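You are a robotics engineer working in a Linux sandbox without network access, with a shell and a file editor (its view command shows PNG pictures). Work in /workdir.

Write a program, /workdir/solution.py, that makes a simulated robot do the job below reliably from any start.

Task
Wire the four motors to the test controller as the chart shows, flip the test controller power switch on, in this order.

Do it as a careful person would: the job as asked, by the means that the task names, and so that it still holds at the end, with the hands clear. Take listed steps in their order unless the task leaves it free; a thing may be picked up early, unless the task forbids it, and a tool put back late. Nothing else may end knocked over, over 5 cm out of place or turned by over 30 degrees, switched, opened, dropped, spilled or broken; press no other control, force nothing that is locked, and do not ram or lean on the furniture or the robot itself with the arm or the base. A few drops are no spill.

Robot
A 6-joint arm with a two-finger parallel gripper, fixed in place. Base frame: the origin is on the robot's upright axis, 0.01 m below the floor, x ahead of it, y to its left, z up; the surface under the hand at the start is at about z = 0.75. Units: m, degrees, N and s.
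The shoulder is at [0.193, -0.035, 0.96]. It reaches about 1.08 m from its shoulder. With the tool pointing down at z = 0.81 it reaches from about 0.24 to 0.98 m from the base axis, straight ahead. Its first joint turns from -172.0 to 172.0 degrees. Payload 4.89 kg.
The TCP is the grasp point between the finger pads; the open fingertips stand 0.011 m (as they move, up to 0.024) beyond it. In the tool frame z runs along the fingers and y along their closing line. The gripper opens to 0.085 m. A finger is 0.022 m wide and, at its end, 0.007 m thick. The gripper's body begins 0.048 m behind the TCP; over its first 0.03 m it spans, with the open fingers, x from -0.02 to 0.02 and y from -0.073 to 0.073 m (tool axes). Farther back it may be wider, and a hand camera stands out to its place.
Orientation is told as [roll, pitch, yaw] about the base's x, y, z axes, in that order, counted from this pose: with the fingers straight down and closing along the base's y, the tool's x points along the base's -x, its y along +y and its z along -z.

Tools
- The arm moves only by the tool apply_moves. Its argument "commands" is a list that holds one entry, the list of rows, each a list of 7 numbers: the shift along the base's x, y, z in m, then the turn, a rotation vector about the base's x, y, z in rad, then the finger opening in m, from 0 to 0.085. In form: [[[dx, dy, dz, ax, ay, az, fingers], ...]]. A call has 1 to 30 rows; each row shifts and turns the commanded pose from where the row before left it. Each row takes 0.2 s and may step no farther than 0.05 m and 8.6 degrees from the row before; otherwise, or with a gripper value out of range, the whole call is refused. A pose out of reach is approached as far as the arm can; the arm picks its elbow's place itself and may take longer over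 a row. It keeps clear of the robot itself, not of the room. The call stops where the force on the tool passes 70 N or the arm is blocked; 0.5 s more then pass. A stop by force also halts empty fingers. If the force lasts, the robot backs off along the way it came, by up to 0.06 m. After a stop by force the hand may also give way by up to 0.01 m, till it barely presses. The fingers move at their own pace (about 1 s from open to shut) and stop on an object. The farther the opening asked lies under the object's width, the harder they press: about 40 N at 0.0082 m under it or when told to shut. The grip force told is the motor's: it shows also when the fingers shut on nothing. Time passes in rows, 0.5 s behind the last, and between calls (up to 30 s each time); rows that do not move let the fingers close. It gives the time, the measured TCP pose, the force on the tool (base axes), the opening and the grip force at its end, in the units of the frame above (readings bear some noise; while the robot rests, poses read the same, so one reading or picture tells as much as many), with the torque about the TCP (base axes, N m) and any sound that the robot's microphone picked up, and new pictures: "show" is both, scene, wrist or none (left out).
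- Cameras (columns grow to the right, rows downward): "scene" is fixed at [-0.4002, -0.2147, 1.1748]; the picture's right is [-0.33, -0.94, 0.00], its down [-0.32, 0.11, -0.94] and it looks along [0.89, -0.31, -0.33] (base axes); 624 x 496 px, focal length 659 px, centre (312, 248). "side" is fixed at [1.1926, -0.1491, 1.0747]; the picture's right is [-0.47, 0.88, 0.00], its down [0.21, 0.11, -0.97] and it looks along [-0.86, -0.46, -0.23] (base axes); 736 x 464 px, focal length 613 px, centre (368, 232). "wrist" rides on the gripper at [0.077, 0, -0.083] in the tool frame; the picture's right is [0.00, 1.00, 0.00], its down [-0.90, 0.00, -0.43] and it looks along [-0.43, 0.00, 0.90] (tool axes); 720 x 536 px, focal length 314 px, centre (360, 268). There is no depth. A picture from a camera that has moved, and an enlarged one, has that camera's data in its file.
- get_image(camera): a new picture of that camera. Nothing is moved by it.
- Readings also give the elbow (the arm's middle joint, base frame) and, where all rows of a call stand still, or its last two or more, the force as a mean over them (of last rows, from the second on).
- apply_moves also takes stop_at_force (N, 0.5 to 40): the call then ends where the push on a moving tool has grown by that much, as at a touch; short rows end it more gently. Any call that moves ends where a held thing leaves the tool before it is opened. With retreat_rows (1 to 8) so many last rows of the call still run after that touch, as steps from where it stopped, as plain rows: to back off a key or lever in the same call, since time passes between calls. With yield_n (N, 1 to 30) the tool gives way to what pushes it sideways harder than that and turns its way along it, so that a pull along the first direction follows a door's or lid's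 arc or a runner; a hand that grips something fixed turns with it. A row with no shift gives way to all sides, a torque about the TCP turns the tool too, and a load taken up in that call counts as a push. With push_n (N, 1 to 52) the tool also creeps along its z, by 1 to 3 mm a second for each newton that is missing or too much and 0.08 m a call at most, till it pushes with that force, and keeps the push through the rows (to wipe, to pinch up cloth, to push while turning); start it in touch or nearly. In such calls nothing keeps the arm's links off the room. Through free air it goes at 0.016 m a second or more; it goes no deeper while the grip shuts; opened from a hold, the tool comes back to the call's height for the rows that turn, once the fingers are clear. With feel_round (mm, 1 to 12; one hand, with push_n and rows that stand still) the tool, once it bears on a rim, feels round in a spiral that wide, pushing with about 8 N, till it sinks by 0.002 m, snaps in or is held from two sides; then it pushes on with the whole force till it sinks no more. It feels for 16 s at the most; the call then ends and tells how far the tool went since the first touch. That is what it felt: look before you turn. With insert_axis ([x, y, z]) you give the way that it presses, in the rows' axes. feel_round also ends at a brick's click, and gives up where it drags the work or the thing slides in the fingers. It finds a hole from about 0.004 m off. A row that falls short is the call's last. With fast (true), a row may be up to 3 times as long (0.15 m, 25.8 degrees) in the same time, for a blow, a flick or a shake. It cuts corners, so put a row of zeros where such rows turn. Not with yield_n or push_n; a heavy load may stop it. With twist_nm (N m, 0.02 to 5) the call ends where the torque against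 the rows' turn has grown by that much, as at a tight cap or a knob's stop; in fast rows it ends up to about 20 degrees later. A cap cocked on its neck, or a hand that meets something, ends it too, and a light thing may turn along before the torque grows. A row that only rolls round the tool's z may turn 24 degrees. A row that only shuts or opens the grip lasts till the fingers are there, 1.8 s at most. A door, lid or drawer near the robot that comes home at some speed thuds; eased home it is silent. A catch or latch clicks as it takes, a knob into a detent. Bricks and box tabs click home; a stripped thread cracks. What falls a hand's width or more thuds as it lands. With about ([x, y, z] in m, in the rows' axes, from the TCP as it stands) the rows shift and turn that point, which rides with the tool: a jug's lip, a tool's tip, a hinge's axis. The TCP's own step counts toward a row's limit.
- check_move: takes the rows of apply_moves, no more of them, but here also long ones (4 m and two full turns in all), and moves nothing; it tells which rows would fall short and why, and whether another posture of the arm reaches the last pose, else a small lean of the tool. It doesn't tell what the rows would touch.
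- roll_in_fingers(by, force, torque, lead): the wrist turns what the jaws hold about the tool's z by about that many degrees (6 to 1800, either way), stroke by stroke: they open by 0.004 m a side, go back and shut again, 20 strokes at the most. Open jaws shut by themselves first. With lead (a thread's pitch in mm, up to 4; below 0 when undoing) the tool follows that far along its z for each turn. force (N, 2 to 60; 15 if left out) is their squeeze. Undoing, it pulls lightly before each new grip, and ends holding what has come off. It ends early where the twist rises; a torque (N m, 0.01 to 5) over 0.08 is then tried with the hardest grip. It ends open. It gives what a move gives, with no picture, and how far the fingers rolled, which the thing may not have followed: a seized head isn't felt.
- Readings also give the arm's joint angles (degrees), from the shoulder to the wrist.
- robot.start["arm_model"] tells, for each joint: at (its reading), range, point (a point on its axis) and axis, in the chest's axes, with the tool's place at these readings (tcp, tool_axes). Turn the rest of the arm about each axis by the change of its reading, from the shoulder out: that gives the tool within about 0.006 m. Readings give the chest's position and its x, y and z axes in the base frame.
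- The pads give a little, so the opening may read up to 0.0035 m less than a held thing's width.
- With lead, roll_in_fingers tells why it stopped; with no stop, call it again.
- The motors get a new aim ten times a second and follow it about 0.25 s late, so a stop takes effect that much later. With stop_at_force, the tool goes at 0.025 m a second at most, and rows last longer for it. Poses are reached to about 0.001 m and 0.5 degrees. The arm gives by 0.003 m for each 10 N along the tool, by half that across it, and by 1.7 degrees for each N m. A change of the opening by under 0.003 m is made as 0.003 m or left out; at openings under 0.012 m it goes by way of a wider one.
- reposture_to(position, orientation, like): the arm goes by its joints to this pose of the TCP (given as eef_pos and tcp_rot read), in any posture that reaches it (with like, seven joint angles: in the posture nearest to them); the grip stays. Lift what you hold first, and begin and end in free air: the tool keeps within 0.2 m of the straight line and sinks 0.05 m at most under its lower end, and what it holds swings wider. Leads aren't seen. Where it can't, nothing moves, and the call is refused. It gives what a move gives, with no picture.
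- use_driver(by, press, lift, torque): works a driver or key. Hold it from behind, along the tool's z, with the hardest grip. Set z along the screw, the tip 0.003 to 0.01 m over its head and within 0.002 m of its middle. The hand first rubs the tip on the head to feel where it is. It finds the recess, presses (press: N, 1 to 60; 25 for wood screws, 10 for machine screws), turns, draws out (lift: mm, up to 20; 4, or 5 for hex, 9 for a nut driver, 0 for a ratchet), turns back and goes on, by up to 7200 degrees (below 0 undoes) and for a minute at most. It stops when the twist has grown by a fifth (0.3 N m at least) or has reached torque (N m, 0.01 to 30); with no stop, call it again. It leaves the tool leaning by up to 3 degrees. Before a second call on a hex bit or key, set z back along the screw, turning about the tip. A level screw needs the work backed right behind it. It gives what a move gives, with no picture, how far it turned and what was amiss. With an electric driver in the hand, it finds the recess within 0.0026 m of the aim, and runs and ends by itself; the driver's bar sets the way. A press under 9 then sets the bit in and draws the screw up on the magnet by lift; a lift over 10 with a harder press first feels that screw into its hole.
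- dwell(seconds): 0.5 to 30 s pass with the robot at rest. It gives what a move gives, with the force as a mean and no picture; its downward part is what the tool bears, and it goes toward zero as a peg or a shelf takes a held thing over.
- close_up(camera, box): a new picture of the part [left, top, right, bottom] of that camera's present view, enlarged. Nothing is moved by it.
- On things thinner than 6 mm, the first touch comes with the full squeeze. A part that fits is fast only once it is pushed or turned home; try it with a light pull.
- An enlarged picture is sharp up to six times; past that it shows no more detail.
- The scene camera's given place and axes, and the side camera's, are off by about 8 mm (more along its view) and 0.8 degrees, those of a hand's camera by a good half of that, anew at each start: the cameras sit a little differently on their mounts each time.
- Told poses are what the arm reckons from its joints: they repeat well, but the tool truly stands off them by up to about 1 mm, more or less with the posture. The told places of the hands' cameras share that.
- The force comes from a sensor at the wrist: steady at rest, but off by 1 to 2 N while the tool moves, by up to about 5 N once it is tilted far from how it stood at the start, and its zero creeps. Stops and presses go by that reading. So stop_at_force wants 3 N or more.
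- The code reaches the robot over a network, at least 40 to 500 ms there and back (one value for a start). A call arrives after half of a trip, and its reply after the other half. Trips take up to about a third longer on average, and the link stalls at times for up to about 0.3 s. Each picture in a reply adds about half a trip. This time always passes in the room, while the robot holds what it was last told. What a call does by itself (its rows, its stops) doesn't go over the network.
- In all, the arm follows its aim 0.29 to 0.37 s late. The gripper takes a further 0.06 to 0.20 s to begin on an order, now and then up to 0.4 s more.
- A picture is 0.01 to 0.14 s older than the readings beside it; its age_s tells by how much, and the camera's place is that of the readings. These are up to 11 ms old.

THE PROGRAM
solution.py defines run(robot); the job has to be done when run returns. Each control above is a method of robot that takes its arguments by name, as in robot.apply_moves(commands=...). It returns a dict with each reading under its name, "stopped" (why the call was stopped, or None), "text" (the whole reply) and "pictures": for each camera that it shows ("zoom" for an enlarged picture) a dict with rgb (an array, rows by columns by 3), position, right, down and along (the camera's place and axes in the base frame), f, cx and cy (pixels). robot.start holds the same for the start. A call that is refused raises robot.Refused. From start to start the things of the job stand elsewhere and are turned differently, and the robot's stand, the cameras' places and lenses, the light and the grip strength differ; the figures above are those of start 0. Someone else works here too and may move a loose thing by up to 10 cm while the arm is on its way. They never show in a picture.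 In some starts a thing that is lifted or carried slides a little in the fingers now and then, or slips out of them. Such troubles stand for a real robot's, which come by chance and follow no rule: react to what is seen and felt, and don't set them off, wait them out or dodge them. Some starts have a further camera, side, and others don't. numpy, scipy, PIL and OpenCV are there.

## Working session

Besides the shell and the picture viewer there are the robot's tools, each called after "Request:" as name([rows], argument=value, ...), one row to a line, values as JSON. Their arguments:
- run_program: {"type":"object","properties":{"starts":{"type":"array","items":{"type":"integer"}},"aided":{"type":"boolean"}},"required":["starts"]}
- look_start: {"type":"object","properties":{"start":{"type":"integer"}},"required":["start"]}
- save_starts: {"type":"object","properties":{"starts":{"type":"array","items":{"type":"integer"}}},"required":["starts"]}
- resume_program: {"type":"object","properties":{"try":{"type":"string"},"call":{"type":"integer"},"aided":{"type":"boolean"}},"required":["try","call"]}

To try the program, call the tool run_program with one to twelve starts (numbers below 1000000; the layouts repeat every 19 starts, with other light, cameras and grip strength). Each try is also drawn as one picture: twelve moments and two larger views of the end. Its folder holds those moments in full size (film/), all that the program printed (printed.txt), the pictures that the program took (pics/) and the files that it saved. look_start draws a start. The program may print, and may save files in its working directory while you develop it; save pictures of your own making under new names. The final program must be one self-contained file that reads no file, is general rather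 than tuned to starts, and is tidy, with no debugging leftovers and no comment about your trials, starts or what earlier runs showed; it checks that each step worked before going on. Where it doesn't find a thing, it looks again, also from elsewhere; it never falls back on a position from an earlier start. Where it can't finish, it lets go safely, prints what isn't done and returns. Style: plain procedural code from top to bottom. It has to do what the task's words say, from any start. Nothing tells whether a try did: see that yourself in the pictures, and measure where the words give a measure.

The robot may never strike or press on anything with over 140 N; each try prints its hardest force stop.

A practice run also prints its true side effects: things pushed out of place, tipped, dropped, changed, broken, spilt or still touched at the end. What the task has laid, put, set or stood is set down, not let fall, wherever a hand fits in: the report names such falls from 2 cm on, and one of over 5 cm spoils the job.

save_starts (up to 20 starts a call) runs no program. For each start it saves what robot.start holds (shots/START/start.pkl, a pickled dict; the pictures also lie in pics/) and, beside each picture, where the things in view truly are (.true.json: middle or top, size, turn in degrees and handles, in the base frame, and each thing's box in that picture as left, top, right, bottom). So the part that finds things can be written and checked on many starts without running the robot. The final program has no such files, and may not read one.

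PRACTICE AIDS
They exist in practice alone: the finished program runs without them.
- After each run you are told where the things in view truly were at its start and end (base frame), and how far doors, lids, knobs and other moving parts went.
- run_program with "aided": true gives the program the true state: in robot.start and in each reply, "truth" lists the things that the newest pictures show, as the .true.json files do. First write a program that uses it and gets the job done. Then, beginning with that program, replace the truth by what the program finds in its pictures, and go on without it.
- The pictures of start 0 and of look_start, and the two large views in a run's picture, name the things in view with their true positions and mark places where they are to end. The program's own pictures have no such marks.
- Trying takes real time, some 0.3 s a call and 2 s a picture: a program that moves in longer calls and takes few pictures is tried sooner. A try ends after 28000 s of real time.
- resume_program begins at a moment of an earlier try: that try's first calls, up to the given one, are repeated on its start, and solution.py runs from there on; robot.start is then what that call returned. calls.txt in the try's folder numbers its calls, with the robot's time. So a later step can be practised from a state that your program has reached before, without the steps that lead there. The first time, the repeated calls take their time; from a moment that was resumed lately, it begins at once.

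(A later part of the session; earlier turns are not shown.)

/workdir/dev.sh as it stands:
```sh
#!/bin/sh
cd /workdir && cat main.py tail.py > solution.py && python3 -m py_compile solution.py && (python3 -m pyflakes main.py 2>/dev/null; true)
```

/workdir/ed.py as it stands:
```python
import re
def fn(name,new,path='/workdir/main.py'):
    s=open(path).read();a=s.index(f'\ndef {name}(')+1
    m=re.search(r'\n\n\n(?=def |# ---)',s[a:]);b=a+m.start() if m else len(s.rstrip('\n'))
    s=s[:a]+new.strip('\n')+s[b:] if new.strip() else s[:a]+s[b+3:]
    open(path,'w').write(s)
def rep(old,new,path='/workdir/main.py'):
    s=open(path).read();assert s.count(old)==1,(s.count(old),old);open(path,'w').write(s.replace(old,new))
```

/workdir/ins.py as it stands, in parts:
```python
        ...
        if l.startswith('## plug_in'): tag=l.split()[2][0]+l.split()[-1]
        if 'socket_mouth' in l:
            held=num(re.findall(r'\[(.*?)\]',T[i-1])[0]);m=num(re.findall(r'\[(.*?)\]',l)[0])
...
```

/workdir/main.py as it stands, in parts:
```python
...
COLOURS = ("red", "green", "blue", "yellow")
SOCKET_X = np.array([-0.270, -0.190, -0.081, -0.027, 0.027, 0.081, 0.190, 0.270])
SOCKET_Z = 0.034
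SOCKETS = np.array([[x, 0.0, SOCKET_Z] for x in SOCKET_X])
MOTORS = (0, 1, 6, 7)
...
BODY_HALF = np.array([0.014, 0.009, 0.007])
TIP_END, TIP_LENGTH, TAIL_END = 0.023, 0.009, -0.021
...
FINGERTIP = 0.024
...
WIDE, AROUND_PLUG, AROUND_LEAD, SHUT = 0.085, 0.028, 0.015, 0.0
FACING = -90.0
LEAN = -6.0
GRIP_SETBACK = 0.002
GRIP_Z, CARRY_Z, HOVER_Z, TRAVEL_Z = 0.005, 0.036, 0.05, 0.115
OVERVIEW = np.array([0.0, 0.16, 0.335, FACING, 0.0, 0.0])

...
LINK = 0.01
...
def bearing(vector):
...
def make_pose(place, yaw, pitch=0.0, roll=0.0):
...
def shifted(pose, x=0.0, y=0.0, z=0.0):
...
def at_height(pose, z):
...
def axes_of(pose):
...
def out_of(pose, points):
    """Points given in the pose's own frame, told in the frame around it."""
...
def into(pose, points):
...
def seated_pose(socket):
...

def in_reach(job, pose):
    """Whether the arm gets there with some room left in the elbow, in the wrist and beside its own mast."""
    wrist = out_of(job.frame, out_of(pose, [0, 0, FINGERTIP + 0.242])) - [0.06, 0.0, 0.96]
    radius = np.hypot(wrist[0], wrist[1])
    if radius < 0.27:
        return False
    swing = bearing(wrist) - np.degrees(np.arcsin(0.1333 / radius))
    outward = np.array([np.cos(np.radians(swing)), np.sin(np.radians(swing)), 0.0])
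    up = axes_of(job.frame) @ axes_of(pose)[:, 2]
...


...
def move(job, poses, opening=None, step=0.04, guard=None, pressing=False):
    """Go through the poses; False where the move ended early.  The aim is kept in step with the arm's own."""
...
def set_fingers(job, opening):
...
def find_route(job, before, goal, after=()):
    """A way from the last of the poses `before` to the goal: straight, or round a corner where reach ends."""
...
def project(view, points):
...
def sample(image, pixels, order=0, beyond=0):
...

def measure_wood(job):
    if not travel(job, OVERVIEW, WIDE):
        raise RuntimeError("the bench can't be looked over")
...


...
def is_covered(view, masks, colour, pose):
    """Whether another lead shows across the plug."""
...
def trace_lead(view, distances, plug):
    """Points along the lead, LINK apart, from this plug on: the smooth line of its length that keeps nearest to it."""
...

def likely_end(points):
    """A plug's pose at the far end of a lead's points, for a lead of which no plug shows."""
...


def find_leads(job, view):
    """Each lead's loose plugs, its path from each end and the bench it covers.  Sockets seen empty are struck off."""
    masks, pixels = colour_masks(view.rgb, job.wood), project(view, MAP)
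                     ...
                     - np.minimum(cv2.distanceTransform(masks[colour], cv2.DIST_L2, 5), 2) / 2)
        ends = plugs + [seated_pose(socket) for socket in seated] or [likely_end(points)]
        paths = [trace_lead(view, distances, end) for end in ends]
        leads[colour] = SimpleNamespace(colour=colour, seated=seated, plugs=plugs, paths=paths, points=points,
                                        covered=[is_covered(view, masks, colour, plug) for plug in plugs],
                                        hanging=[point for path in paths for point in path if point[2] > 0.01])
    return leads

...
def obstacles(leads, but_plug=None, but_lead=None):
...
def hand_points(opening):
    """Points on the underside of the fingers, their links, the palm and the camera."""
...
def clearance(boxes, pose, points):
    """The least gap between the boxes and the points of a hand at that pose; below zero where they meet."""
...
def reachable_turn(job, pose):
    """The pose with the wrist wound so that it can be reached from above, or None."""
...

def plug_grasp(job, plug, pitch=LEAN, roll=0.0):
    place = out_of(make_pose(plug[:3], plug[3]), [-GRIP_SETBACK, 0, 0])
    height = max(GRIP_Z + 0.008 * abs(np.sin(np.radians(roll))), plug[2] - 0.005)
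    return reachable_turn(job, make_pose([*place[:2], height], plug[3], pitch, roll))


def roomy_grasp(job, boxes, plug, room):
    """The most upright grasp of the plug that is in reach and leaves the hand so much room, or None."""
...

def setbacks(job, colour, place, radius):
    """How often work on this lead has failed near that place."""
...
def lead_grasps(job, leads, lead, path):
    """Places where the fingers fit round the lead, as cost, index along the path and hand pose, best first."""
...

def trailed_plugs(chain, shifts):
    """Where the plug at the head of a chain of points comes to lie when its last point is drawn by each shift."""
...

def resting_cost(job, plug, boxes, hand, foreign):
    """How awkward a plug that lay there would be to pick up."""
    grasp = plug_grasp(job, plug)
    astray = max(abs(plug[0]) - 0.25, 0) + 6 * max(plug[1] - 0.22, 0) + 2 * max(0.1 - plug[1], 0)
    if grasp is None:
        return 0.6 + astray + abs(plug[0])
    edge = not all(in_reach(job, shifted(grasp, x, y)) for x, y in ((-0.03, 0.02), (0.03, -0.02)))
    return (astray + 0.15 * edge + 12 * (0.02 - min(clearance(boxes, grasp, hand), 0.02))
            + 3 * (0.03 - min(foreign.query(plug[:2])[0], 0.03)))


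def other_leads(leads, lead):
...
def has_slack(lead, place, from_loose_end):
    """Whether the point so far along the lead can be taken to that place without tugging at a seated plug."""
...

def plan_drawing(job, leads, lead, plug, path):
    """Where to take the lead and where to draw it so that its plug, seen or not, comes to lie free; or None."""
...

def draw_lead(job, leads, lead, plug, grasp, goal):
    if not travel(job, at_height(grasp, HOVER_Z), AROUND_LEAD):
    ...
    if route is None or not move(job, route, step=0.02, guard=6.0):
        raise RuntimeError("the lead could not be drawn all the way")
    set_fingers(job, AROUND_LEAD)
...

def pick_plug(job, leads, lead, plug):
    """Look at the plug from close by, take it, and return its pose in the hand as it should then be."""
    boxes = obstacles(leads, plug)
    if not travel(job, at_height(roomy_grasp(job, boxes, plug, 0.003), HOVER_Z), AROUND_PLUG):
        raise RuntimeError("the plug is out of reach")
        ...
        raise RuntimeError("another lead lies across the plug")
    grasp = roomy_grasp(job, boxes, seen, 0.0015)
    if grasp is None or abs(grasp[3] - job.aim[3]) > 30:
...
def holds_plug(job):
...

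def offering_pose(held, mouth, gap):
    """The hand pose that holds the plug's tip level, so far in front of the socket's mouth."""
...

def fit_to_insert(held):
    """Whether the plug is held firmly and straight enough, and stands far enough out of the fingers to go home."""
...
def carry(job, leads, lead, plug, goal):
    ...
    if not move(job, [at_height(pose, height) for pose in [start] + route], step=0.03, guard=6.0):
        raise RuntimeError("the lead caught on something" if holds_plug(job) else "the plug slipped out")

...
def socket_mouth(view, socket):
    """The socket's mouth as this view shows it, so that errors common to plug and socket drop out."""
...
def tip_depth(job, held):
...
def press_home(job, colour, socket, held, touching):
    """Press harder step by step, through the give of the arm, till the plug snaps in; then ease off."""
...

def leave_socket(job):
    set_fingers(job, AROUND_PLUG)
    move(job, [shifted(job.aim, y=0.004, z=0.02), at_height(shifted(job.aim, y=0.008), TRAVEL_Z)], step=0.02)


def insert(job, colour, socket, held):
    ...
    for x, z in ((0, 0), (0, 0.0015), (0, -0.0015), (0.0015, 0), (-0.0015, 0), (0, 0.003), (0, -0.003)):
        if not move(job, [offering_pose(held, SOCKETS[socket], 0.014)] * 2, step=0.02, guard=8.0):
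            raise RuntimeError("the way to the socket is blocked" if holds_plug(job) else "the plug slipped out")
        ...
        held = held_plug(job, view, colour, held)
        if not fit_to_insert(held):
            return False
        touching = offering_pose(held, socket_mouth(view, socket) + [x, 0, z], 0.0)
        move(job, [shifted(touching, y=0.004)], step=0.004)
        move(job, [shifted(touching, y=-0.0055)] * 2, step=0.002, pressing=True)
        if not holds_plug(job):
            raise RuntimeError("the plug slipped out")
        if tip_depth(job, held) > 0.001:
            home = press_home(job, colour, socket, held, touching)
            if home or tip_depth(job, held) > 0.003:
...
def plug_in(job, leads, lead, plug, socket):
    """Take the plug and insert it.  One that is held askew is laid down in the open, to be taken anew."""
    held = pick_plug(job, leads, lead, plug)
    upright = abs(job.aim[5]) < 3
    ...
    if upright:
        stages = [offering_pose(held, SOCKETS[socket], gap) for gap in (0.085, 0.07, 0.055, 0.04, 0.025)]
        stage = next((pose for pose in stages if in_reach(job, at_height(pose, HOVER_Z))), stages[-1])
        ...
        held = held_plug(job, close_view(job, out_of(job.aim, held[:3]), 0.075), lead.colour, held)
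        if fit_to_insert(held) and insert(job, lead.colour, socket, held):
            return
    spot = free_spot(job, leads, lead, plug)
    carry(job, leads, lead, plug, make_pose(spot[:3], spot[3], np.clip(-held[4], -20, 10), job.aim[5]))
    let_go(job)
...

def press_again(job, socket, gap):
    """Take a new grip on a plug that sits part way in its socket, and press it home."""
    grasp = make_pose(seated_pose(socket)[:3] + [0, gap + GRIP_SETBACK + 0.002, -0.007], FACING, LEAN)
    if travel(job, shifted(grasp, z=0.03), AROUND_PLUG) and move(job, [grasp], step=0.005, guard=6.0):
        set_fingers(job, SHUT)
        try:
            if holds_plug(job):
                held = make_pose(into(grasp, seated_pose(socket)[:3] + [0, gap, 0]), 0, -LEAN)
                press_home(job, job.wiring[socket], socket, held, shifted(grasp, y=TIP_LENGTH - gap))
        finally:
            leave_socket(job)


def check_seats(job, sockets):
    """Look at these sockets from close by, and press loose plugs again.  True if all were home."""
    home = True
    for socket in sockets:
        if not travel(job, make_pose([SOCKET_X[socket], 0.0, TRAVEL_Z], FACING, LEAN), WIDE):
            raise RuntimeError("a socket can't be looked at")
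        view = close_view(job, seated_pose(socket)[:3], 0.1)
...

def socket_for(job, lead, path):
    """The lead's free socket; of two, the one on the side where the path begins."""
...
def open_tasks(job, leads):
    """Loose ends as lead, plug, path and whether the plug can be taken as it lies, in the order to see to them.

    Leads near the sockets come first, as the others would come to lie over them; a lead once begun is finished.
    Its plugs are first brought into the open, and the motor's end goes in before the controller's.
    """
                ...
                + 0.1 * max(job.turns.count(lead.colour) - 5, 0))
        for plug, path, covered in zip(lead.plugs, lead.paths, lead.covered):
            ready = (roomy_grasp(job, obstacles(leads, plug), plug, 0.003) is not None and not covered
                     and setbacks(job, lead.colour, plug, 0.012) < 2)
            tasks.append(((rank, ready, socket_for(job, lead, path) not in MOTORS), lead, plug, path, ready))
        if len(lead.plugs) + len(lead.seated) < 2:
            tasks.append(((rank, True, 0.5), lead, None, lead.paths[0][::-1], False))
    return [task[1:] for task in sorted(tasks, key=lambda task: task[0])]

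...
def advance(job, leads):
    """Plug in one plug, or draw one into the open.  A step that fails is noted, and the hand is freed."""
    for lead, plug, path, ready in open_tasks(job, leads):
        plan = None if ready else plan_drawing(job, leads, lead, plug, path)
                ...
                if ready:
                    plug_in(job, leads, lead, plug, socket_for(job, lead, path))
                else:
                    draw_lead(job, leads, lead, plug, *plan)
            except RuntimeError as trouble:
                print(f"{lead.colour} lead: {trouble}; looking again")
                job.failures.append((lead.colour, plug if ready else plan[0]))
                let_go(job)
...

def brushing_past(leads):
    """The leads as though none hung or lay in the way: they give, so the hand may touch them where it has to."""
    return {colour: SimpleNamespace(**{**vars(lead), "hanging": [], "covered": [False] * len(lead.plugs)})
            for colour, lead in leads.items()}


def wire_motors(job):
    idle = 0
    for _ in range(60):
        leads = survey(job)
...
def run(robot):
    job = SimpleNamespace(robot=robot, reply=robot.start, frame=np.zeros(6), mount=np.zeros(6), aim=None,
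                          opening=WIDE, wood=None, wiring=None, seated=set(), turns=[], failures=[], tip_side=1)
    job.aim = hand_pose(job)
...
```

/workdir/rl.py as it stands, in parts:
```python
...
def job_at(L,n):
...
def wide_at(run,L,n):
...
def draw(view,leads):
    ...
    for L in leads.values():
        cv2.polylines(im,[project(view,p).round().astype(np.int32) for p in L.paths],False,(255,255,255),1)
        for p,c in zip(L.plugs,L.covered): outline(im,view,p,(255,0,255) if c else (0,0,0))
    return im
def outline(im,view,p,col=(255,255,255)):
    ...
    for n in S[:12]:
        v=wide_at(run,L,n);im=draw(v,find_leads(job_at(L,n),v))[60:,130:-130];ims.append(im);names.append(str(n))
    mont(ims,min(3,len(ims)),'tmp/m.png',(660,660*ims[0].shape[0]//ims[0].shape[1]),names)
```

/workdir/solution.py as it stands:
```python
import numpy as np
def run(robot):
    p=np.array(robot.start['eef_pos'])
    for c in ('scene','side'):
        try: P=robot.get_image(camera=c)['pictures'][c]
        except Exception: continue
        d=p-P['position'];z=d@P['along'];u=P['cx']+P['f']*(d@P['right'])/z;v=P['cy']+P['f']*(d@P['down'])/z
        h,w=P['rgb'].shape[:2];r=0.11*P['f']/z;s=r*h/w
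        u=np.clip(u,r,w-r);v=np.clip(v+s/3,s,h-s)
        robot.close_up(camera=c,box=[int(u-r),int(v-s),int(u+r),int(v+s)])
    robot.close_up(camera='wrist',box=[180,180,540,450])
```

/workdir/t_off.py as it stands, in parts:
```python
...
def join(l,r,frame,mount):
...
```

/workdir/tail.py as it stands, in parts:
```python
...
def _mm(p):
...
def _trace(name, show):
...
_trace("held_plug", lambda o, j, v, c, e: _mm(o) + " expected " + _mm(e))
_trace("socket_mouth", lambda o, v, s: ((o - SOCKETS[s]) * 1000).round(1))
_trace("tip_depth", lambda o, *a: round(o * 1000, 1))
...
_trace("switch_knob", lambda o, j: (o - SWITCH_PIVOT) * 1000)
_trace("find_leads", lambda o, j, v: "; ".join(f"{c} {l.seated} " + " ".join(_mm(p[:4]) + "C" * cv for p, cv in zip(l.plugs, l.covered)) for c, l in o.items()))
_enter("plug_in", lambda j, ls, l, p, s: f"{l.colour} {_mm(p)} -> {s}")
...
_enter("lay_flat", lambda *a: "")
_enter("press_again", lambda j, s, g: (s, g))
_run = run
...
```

```bash
cd /workdir && python3 - <<'E'
from ed import *
fn('in_reach','''
def reach_margin(job, pose):
    """About how far the pose lies within the arm's reach, which ends at its stretch, its wrist and its own mast."""
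    wrist = out_of(job.frame, out_of(pose, [0, 0, FINGERTIP + 0.242])) - [0.06, 0.0, 0.96]
    radius = np.hypot(wrist[0], wrist[1])
    if radius < 0.27:
        return radius - 0.27
    swing = bearing(wrist) - np.degrees(np.arcsin(0.1333 / radius))
    outward = np.array([np.cos(np.radians(swing)), np.sin(np.radians(swing)), 0.0])
    up = axes_of(job.frame) @ axes_of(pose)[:, 2]
    tilt = np.arctan2(up @ outward, up[2])
    ahead, above = wrist @ outward - 0.0997 * np.cos(tilt), wrist[2] + 0.0997 * np.sin(tilt)
    span = np.hypot(ahead, above)
    shoulder = 90 - np.degrees(np.arctan2(above, ahead) + np.arccos(min((span ** 2 + 0.0268) / (0.85 * span), 1)))
    mast = np.interp(shoulder, [5, 15, 27, 35, 42, 46], [-105.6, -108.1, -108.6, -112.1, -116.6, -126])
    return min(0.815 - span, span - 0.19, 0.005 * (swing - mast), 0.004 * (170 - abs(swing - pose[3] - job.frame[3])))


def in_reach(job, pose):
    return reach_margin(job, pose) > 0.008


def socket_leans(job, socket):
    """The least and the greatest pitch of the hand at which the arm can offer a plug to the socket and press it in."""
    pitches = np.arange(-32.0, 3.0, 2.0)
    margins = np.array([min(reach_margin(job, make_pose([SOCKET_X[socket], y, z], FACING, pitch))
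                            for y, z in ((0.0, SOCKET_Z), (0.045, 0.045))) for pitch in pitches])
    usable = pitches[margins >= min(margins.max(), 0.005)]
    return usable[0], usable[-1]
''')
fn('travel','''
def rise(job):
    """Lift the empty hand clear of the leads.  One that has caught on a finger is given slack till it drops off."""
    for _ in range(5):
        if job.aim[2] > TRAVEL_Z - 0.01 and np.linalg.norm(job.reply["force"]) < 4.5:
            return True
        tops = [shifted(at_height(job.aim, TRAVEL_Z), x=-inward * np.sign(job.aim[0])) for inward in (0, 0.02, 0.04)]
        top = next((pose for pose in tops if in_reach(job, pose)), tops[-1])
        finished = move(job, [shifted(job.aim, z=0.015), top], step=0.025, guard=5.0)
        pull = (np.array(job.reply["force"]) @ axes_of(job.frame))[:2]
        if job.reply["stopped"] or np.linalg.norm(pull) > 3.0:
            x, y = 0.04 * pull / max(np.linalg.norm(pull), 1.0)
            eased = shifted(job.aim, x, max(y, min(0.07 - job.aim[1], 0.0)))
            move(job, [eased], max(job.opening - 0.006, SHUT), step=0.01, guard=8.0)
        elif finished:
            return True
    return False


def travel(job, goal, opening):
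    """Take the empty hand up, across above everything, and down to the goal."""
    if job.aim[2] < TRAVEL_Z + 0.005 and not rise(job):
        return False
    route = find_route(job, [job.aim], at_height(goal, max(goal[2], TRAVEL_Z)), [goal])
    if route is None:
        return False
    if goal[2] < TRAVEL_Z and len(route) > 1:
        return move(job, route[:-1], opening) and move(job, [goal, goal], step=0.02)
    return move(job, route + [goal], opening)
''')
rep('''def likely_end(''','''def leads_on_top(view, masks, distances, path):
    """Where other leads lie across this one, as index along the path and colour."""
    marks = np.arange(0, len(path) - 1, 0.1)
    pixels = project(view, np.column_stack([np.interp(marks, range(len(path)), values) for values in path.T]))
    hidden = sample(distances, pixels, 1) > 1.2
    return sorted({(round(mark), colour) for colour in COLOURS
                   for mark in marks[hidden & (sample(masks[colour], pixels) > 0)]})


def likely_end(''')
rep('''        leads[colour] = SimpleNamespace(colour=colour, seated=seated, plugs=plugs, paths=paths, points=points,
                                        covered=[is_covered(view, masks, colour, plug) for plug in plugs],
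                                        hanging=[point for path in paths for point in path if point[2] > 0.01])
''','''        loose = list(zip(plugs, paths)) + [(None, paths[0][::-1])] * (len(plugs) + len(seated) < 2)
        ends = [SimpleNamespace(plug=plug, path=path, under=leads_on_top(view, masks, distances, path),
                                covered=plug is None or is_covered(view, masks, colour, plug)) for plug, path in loose]
        leads[colour] = SimpleNamespace(colour=colour, seated=seated, plugs=plugs, ends=ends, points=points,
                                        hanging=[point for path in paths for point in path if point[2] > 0.01])
''')
rep('''        ends = plugs + [seated_pose(socket) for socket in seated] or [likely_end(points)]
        paths = [trace_lead(view, distances, end) for end in ends]
''','''        known = plugs + [seated_pose(socket) for socket in seated] or [likely_end(points)]
        paths = [trace_lead(view, distances, plug) for plug in known]
''')
rep('''"""Each lead's loose plugs, its path from each end and the bench it covers.  Sockets seen empty are struck off."""''',
    '''"""Each lead's loose ends, its hanging parts and the bench that it covers.  Sockets seen empty are struck off."""''')
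fn('plug_grasp','''
def plug_grasp(job, plug, pitch=LEAN, roll=0.0):
    place = out_of(make_pose(plug[:3], plug[3]), [-GRIP_SETBACK, 0, 0])
    corner = np.abs(np.sin(np.radians([pitch, roll]))) @ [0.011, 0.019]
    height = max(GRIP_Z, corner + 0.0018, plug[2] - 0.005)
    return reachable_turn(job, make_pose([*place[:2], height], plug[3], pitch, roll))
''')
fn('roomy_grasp','''
def roomy_grasp(job, boxes, plug, socket, room):
    """The grasp that best suits the socket, of those that are in reach and leave the hand so much room; or None."""
    least, most = job.leans[socket]
    best = min(max(LEAN, least + 4), most - 4)
    pitches = sorted({best, LEAN, 0.0, -12.0, -18.0, -26.0}, key=lambda pitch: abs(pitch - best))
    for pitch, roll in [(pitch, 0) for pitch in pitches] + [(0, roll) for roll in (9, -9, 17, -17)]:
        grasp = plug_grasp(job, plug, pitch, roll)
        if grasp is not None and clearance(boxes, grasp, hand_points(AROUND_PLUG)) > room:
            return grasp
    return None


def would_snag(leads, end, index, start, goal):
    """Whether moving this point of the lead would lift a plugged lead that lies on it into the fingers' way."""
    way = np.linspace(start[:2], goal[:2], 30)
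    for crossing, colour in end.under:
        if colour in leads and leads[colour].seated:
            lifted = abs(crossing - index) * LINK < np.linalg.norm(end.path[crossing, :2] - goal[:2]) + 0.08
            if lifted and cKDTree(leads[colour].points[:, :2]).query(way[2:])[0].min() < 0.012:
                return True
    return False
''')
fn('trailed_plugs','''
def trailed_chains(chain, shifts):
    """How a chain of points comes to lie when its last point is drawn over the bench by each of the shifts."""
    lengths = np.linalg.norm(np.diff(chain, axis=0), axis=1)
    chains = np.repeat(chain[None], len(shifts), axis=0)
    for _ in range(25):
        chains[:, -1] += shifts / 25
        for index in reversed(range(len(lengths))):
            link = chains[:, index] - chains[:, index + 1]
            stretch = np.linalg.norm(link, axis=1, keepdims=True) / max(lengths[index], 1e-6)
            chains[:, index] = chains[:, index + 1] + link / np.maximum(stretch, 1.0)
    return chains


def stray_cost(place):
    """How badly a place lies outside the open middle of the bench, between the sockets and the edge."""
    return max(abs(place[0]) - 0.25, 0) + 6 * max(place[1] - 0.22, 0) + 2 * max(0.1 - place[1], 0)
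''')
fn('resting_cost','''
def resting_cost(job, plug, boxes, hand, foreign):
    """How awkward a plug that lay there would be to pick up."""
    grasp = plug_grasp(job, plug)
    if grasp is None:
        return 0.6 + stray_cost(plug) + abs(plug[0])
    return (stray_cost(plug) + 0.15 * (reach_margin(job, grasp) < 0.03)
            + 12 * (0.02 - min(clearance(boxes, grasp, hand), 0.02))
            + 3 * (0.03 - min(foreign.query(plug[:2])[0], 0.03)))
''')
fn('plan_drawing','''
def plan_drawing(job, leads, lead, end):
    """Where to take the lead and where to draw it so that the end's plug, seen or not, comes to lie free; or None."""
    path, socket = end.path, socket_for(job, lead, end)
    boxes, foreign = obstacles(leads, end.plug), other_leads(leads, lead)
    open_hand, shut_hand = hand_points(AROUND_PLUG), hand_points(AROUND_LEAD)
    head = make_pose(3 * path[0] - 2 * path[1], bearing(path[0] - path[1])) if end.plug is None else end.plug
    shifts = np.array([[length * np.cos(angle), length * np.sin(angle)]
                       for length in (0.04, 0.07, 0.1, 0.14, 0.19, 0.25) for angle in np.arange(16) * np.pi / 8])
    plans, tried = [], []
    for cost, index, grasp in lead_grasps(job, leads, lead, path):
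        if len(tried) == 7 or any(abs(index - other) < 3 for other in tried):
            continue
        tried.append(index)
        for shift, chain in zip(shifts, trailed_chains(np.vstack([head[:2], path[:index + 1, :2]]), shifts)):
            goal = make_pose([*(grasp[:2] + shift), GRIP_Z], grasp[3])
            if (not 0.07 < goal[1] < 0.22 or not has_slack(lead, goal, index * LINK)
                    or np.linalg.norm(chain[0] - head[:2]) < 0.025
                    or not (in_reach(job, goal) and in_reach(job, at_height(goal, TRAVEL_Z)))
                    or clearance(boxes, goal, shut_hand) < 0.005):
                continue
            trailed = make_pose([*chain[0], BODY_HALF[2]], bearing(chain[0] - chain[1]))
            outcomes = [trailed] + [shifted(head, *shift)] * (index * LINK < 0.06)
            total = cost + 0.4 * np.linalg.norm(shift) + 0.5 * would_snag(leads, end, index, grasp, goal)
            total += max(resting_cost(job, outcome, boxes, open_hand, foreign) for outcome in outcomes)
            total += 0.2 * abs(trailed[0] - SOCKET_X[socket]) + pinning_cost(leads, end, index, chain, socket)
            if not lead.seated:
                pushed = path[-1, :2] + shift * np.clip((index * LINK - 0.15) / 0.15, 0, 1)
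                total += 2 * max(stray_cost(pushed) - stray_cost(path[-1]), 0)
            plans.append((total, grasp, goal))
    return min(plans, key=lambda plan: plan[0])[1:] if plans else None
''')
rep('''def plan_drawing(''','''def pinning_cost(leads, end, index, chain, socket):
    """How much of the lead would still have to be drawn out from under plugged leads, once it lay like the chain."""
    worst = 0.0
    for crossing, colour in end.under:
        single = SimpleNamespace(path=end.path, under=[(crossing, colour)])
        if would_snag(leads, single, -2, end.path[0], SOCKETS[socket] + STAGE):
            moved = np.linalg.norm(chain[1] - end.path[0, :2]) if crossing < index else 0.0
            left = crossing * LINK + 0.055 - moved
            worst = max(worst, 0.1 + 2 * left if left > 0 else 0.0)
    return worst


def plan_drawing(''')
rep("OVERVIEW = np.array","STAGE = np.array([0.0, 0.11, 0.0])\nOVERVIEW = np.array")
rep('''        raise RuntimeError("the lead could not be drawn all the way")''','''        give_slack(job, grasp)
        raise RuntimeError("the lead could not be drawn all the way")''')
rep('''def draw_lead(''','''def give_slack(job, start):
    """Go part of the way back, so that no lead is taut round the fingers when they let go."""
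    back = (start - job.aim) * [1, 1, 0, 1, 0, 0]
    move(job, [job.aim + back * min(0.08 / max(np.linalg.norm(back[:2]), 1e-3), 0.7)], step=0.02, guard=12.0)


def draw_lead(''')
rep("def pick_plug(job, leads, lead, plug):","def pick_plug(job, leads, lead, plug, socket):")
rep("roomy_grasp(job, boxes, plug, 0.003), HOVER_Z)","roomy_grasp(job, boxes, plug, socket, 0.003), HOVER_Z)")
rep("roomy_grasp(job, boxes, seen, 0.0015)","roomy_grasp(job, boxes, seen, socket, 0.0015)")
rep("held = pick_plug(job, leads, lead, plug)","held = pick_plug(job, leads, lead, plug, socket)")
fn('offering_pose','''
def offering_pose(job, held, socket, gap):
    """The hand pose that holds the plug's tip as level as reach allows, so far in front of the socket's mouth."""
    pose = make_pose(SOCKETS[socket] + [0, gap, 0], FACING, np.clip(-held[4], *job.leans[socket]))
    return make_pose(out_of(pose, -out_of(held, [TIP_END, 0, 0])), *pose[3:])
''')
fn('fit_to_insert','''
def fit_to_insert(job, held, socket):
    """Whether the plug is held firmly and straight enough, and stands far enough out of the fingers to go home."""
    home = offering_pose(job, held, socket, -TIP_LENGTH)
    return abs(home[4] + held[4]) < 4 and 0.0125 < home[1] < 0.027 and -0.003 < held[2] < 0.014
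''')
rep('''        raise RuntimeError("the lead caught on something" if holds_plug(job) else "the plug slipped out")''','''        if not holds_plug(job):
            raise RuntimeError("the plug slipped out")
        give_slack(job, start)
        raise RuntimeError("the lead caught on something")''')
fn('socket_mouth','''
def mouth_offset(view, socket):
    """Where this view shows the socket's mouth off its place, so that errors common to plug and socket drop out."""
    xs, zs = np.meshgrid(np.arange(-90, 91) * 1e-4, np.arange(-65, 66) * 1e-4)
    pixels = project(view, SOCKETS[socket] + np.stack([xs, 0 * xs, zs], axis=-1))
    pattern = np.pad(np.zeros((63, 123), np.float32), 10, constant_values=1)
    scores = cv2.matchTemplate(sample(view.rgb.astype(np.float32).min(axis=2), pixels, 1), pattern,
                               cv2.TM_CCOEFF_NORMED)
    _, score, _, (column, row) = cv2.minMaxLoc(scores)
    if score < 0.6:
        return np.zeros(3)
    return np.array([column - scores.shape[1] // 2, 0, row - scores.shape[0] // 2]) * 1e-4
''')
rep("offering_pose(held, SOCKETS[socket], 0.014)]","offering_pose(job, held, socket, 0.014)]")
rep("        if not fit_to_insert(held):","        if not fit_to_insert(job, held, socket):")
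rep("touching = offering_pose(held, socket_mouth(view, socket) + [x, 0, z], 0.0)","touching = shifted(offering_pose(job, held, socket, 0.0), *(mouth_offset(view, socket) + [x, 0, z + SAG]))")
rep("GRIP_SETBACK = 0.002\n","GRIP_SETBACK = 0.002\nSAG = 0.0004\n")
rep("y=-0.0055)] * 2","y=-0.0065)] * 2")
rep("if tip_depth(job, held) > 0.001:","if tip_depth(job, held) > 0.0012:")
rep("stages = [offering_pose(held, SOCKETS[socket], gap)","stages = [offering_pose(job, held, socket, gap)")
rep("if fit_to_insert(held) and insert","if fit_to_insert(job, held, socket) and insert")
rep("np.clip(-held[4], -20, 10), job.aim[5]","np.clip(-held[4], -30, 15), job.aim[5]")
rep('''        if not travel(job, make_pose([SOCKET_X[socket], 0.0, TRAVEL_Z], FACING, LEAN), WIDE):
''','''        places = [make_pose([part * SOCKET_X[socket], y, TRAVEL_Z], FACING, pitch)
                  for part in (1.0, 0.8, 0.6) for y, pitch in ((0.0, LEAN), (0.03, -18))]
        if not any(in_reach(job, place) and travel(job, place, WIDE) for place in places):
''')
fn('socket_for','')
rep('''def setbacks(''','''def socket_for(job, lead, end):
    """The lead's free socket; of two, the one on this end's side."""
    free = [socket for socket, colour in enumerate(job.wiring) if colour == lead.colour and socket not in job.seated]
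    return free[0] if end.path[0, 0] < end.path[-1, 0] else free[-1]


def setbacks(''')
fn('press_again','''
def press_again(job, socket, gap):
    """Take a new grip on a plug that sits part way in its socket, and press it home."""
    plug = shifted(seated_pose(socket), y=gap)
    grasp = make_pose(plug[:3] + [0, GRIP_SETBACK + 0.002, -0.005], FACING, np.clip(LEAN, *job.leans[socket]))
    above = shifted(grasp, z=0.02)
    beside = shifted(above, x=0.0 if in_reach(job, at_height(grasp, TRAVEL_Z)) else -0.03 * np.sign(grasp[0]))
    if travel(job, beside, AROUND_PLUG) and move(job, [above, grasp], step=0.005, guard=6.0):
        set_fingers(job, SHUT)
        try:
            if holds_plug(job):
                held = make_pose(into(grasp, plug[:3]), 0, -grasp[4])
                press_home(job, job.wiring[socket], socket, held, shifted(grasp, y=TIP_LENGTH - gap))
        finally:
            leave_socket(job)
''')
fn('leave_socket','''
def leave_socket(job):
    set_fingers(job, AROUND_PLUG)
    move(job, [shifted(job.aim, y=0.003, z=0.014)], step=0.007)
''')
rep('''        for plug, path, covered in zip(lead.plugs, lead.paths, lead.covered):
            ready = (roomy_grasp(job, obstacles(leads, plug), plug, 0.003) is not None and not covered
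                     and setbacks(job, lead.colour, plug, 0.012) < 2)
            tasks.append(((rank, ready, socket_for(job, lead, path) not in MOTORS), lead, plug, path, ready))
        if len(lead.plugs) + len(lead.seated) < 2:
            tasks.append(((rank, True, 0.5), lead, None, lead.paths[0][::-1], False))
''','''        rank += 0.05 * any(colour in leads and not leads[colour].seated for end in lead.ends for _, colour in end.under)
        for end in lead.ends:
            socket = socket_for(job, lead, end)
            ready = not (end.covered or setbacks(job, lead.colour, end.plug, 0.012) > 1
                         or would_snag(leads, end, -2, end.plug, SOCKETS[socket] + STAGE)
                         or roomy_grasp(job, obstacles(leads, end.plug), end.plug, socket, 0.003) is None)
            wedged = not ready and end.path[0, 1] < 0.04
            tasks.append(((rank, not wedged, socket not in MOTORS), lead, end, ready))
''')
rep('''"""Loose ends as lead, plug, path and whether the plug can be taken as it lies, in the order to see to them.''','''"""Loose ends as lead, end and whether its plug can be taken as it lies, in the order to see to them.''')
rep('''    Its plugs are first brought into the open, and the motor's end goes in before the controller's.''','''    A plug wedged at the equipment is freed first.  Then the motor's end goes in, which draws the other end along.''')
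rep("for lead, plug, path, ready in open_tasks","for lead, end, ready in open_tasks")
rep("plan_drawing(job, leads, lead, plug, path)","plan_drawing(job, leads, lead, end)")
rep("plug_in(job, leads, lead, plug, socket_for(job, lead, path))","plug_in(job, leads, lead, end.plug, socket_for(job, lead, end))")
rep("draw_lead(job, leads, lead, plug, *plan)","draw_lead(job, leads, lead, end.plug, *plan)")
rep("(lead.colour, plug if ready else plan[0])","(lead.colour, end.plug if ready else plan[0])")
fn('brushing_past','''
def brushing_past(leads):
    """The leads as though none hung or lay in the way: they give, so the hand may touch them where it has to."""
    for lead in leads.values():
        lead.hanging = []
        for end in lead.ends:
            end.covered, end.under = end.plug is None, []
    return leads
''')
rep('''        measure_wood(job)
''','''        job.leans = [socket_leans(job, socket) for socket in range(len(SOCKETS))]
        measure_wood(job)
''')
rep("opening=WIDE, wood=None,","opening=WIDE, leans=None, wood=None,")
rep('''_trace("socket_mouth", lambda o, v, s: ((o - SOCKETS[s]) * 1000).round(1))''','''_trace("mouth_offset", lambda o, v, s: (o * 1000).round(1))''','tail.py')
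rep('''" ".join(_mm(p[:4]) + "C" * cv for p, cv in zip(l.plugs, l.covered))''','''" ".join(("?" if e.plug is None else str([round(e.plug[0]*1000),round(e.plug[1]*1000),round(e.plug[3])])) + "C" * int(e.covered) + "".join(f"u{i}{k[0]}" for i,k in e.under) for e in l.ends)''','tail.py')
rep("'socket_mouth'","'mouth_offset'",'ins.py')
rep('''        cv2.polylines(im,[project(view,p).round().astype(np.int32) for p in L.paths],False,(255,255,255),1)
        for p,c in zip(L.plugs,L.covered): outline(im,view,p,(255,0,255) if c else (0,0,0))
''','''        for e in L.ends:
            for q in project(view,e.path).round().astype(int): cv2.circle(im,tuple(q.tolist()),1,(255,255,255),-1)
            if e.plug is not None: outline(im,view,e.plug,(255,0,255) if e.covered else (0,0,0))
            for i,c in e.under: cv2.circle(im,tuple(project(view,e.path[i]).round().astype(int).tolist()),16,{'red':(0,0,255),'green':(0,255,0),'blue':(255,0,0),'yellow':(0,255,255)}[c],1)
''','rl.py')
rep('''v=wide_at(run,L,n);im=draw(v,find_leads(job_at(L,n),v))[60:,130:-130]''','''v=wide_at(run,L,n);j=job_at(L,n);j.leans=[socket_leans(j,k) for k in range(8)];leads=find_leads(j,v);im=draw(v,leads)
        for lead,end,ready in open_tasks(j,leads):
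            t=time.time();pl=(end.plug,SOCKETS[socket_for(j,lead,end)]+STAGE) if ready else plan_drawing(j,leads,lead,end)
            if time.time()-t>2: print(n,'plan time',time.time()-t)
            if pl: cv2.arrowedLine(im,*[tuple(project(v,q[:3]).round().astype(int).tolist()) for q in pl],(255,255,0) if ready else (255,0,255),2,tipLength=0.06);break
        im=im[60:,130:-130]''','rl.py')
E
python3 rl.py 010_start4 0 300
```

```text
(no output)
```

View /workdir/tmp/m.png

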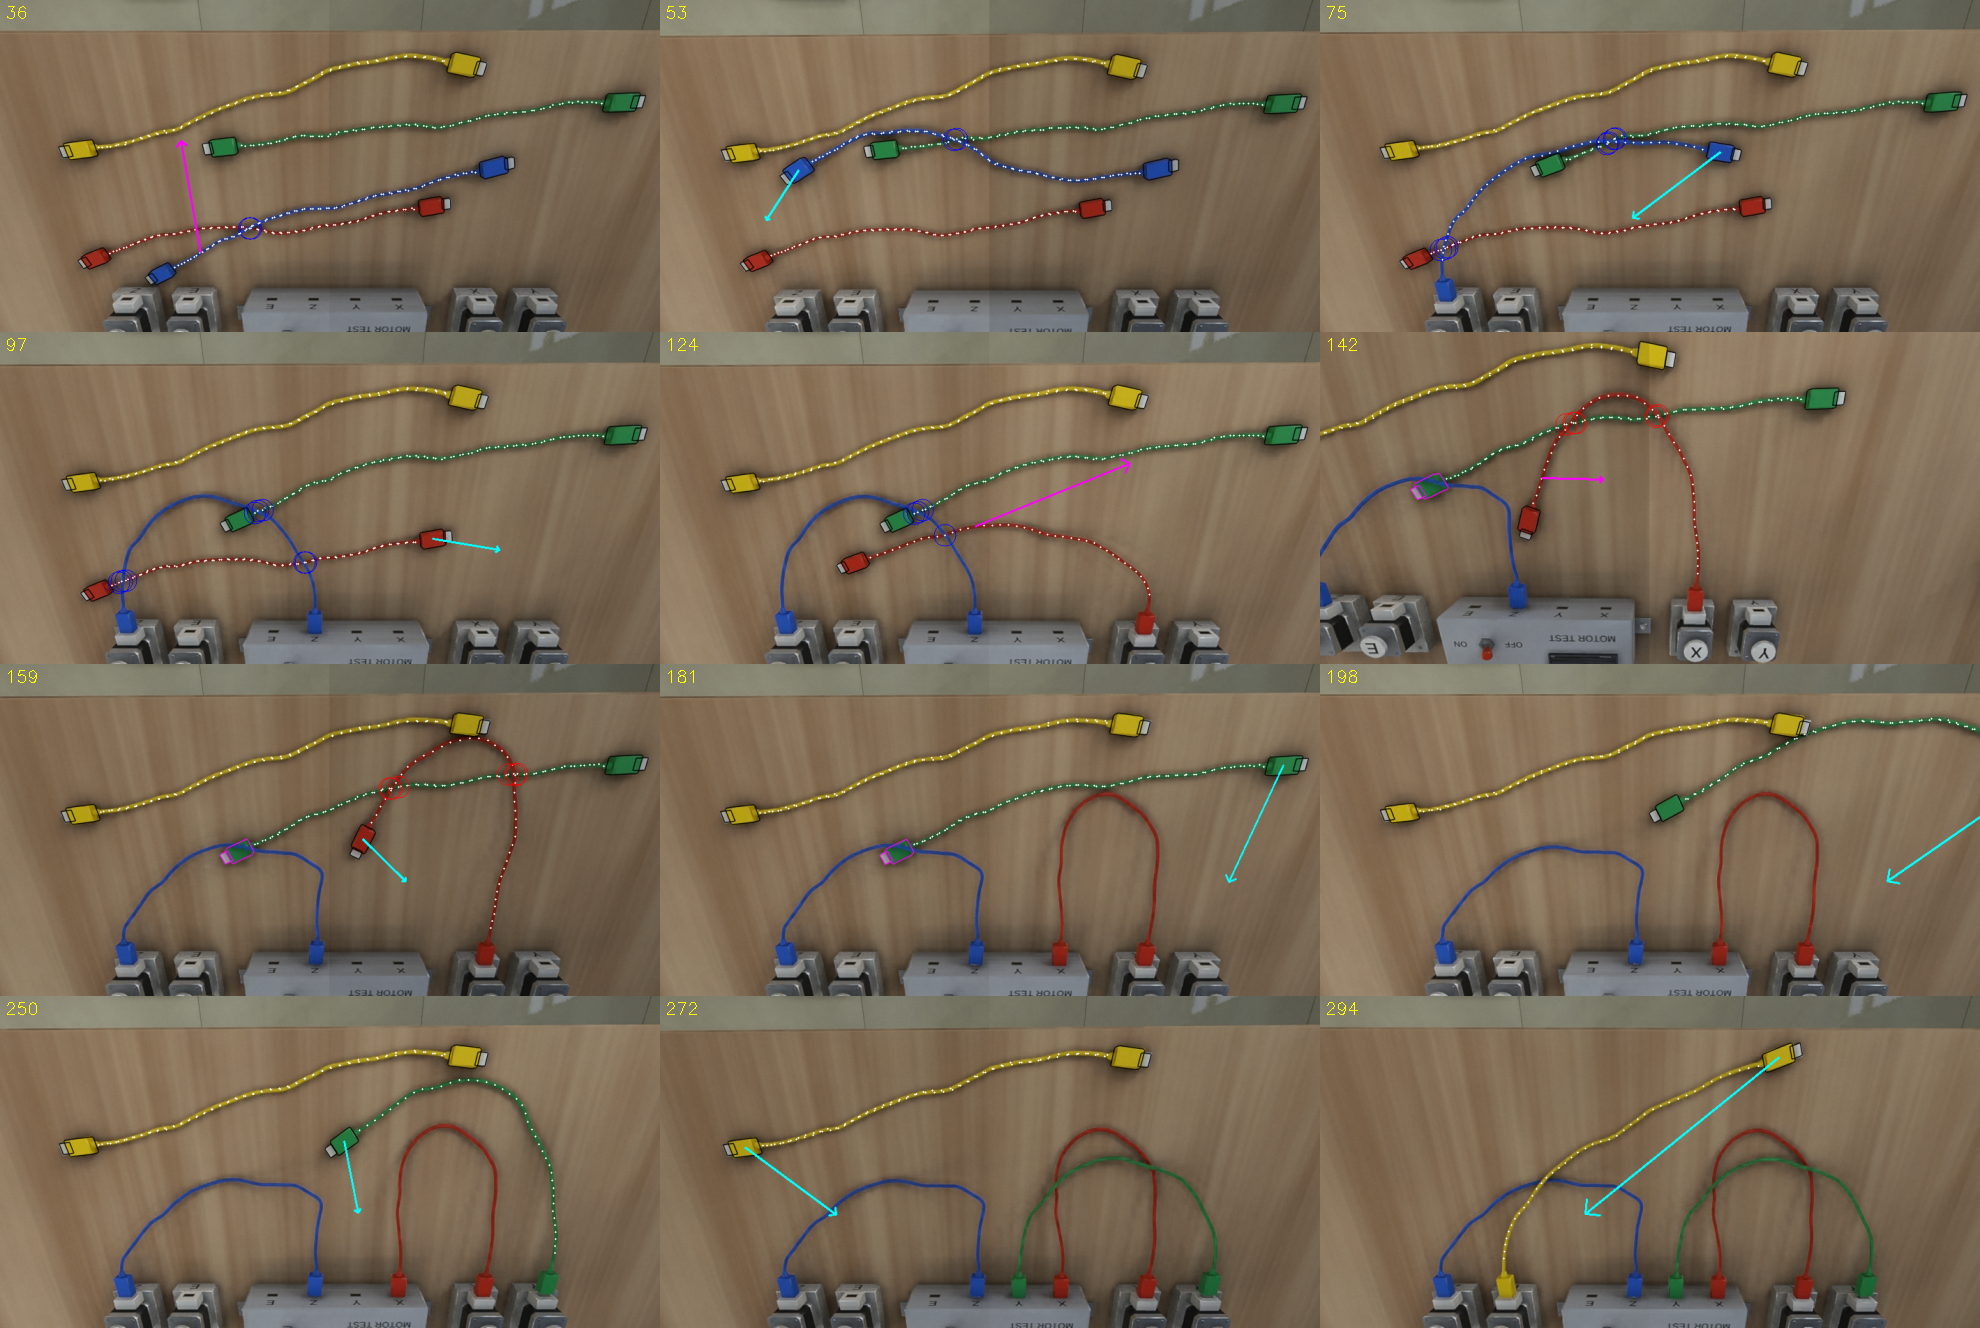

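```bash
cd /workdir && ./dev.sh
```

```text
(no output)
```

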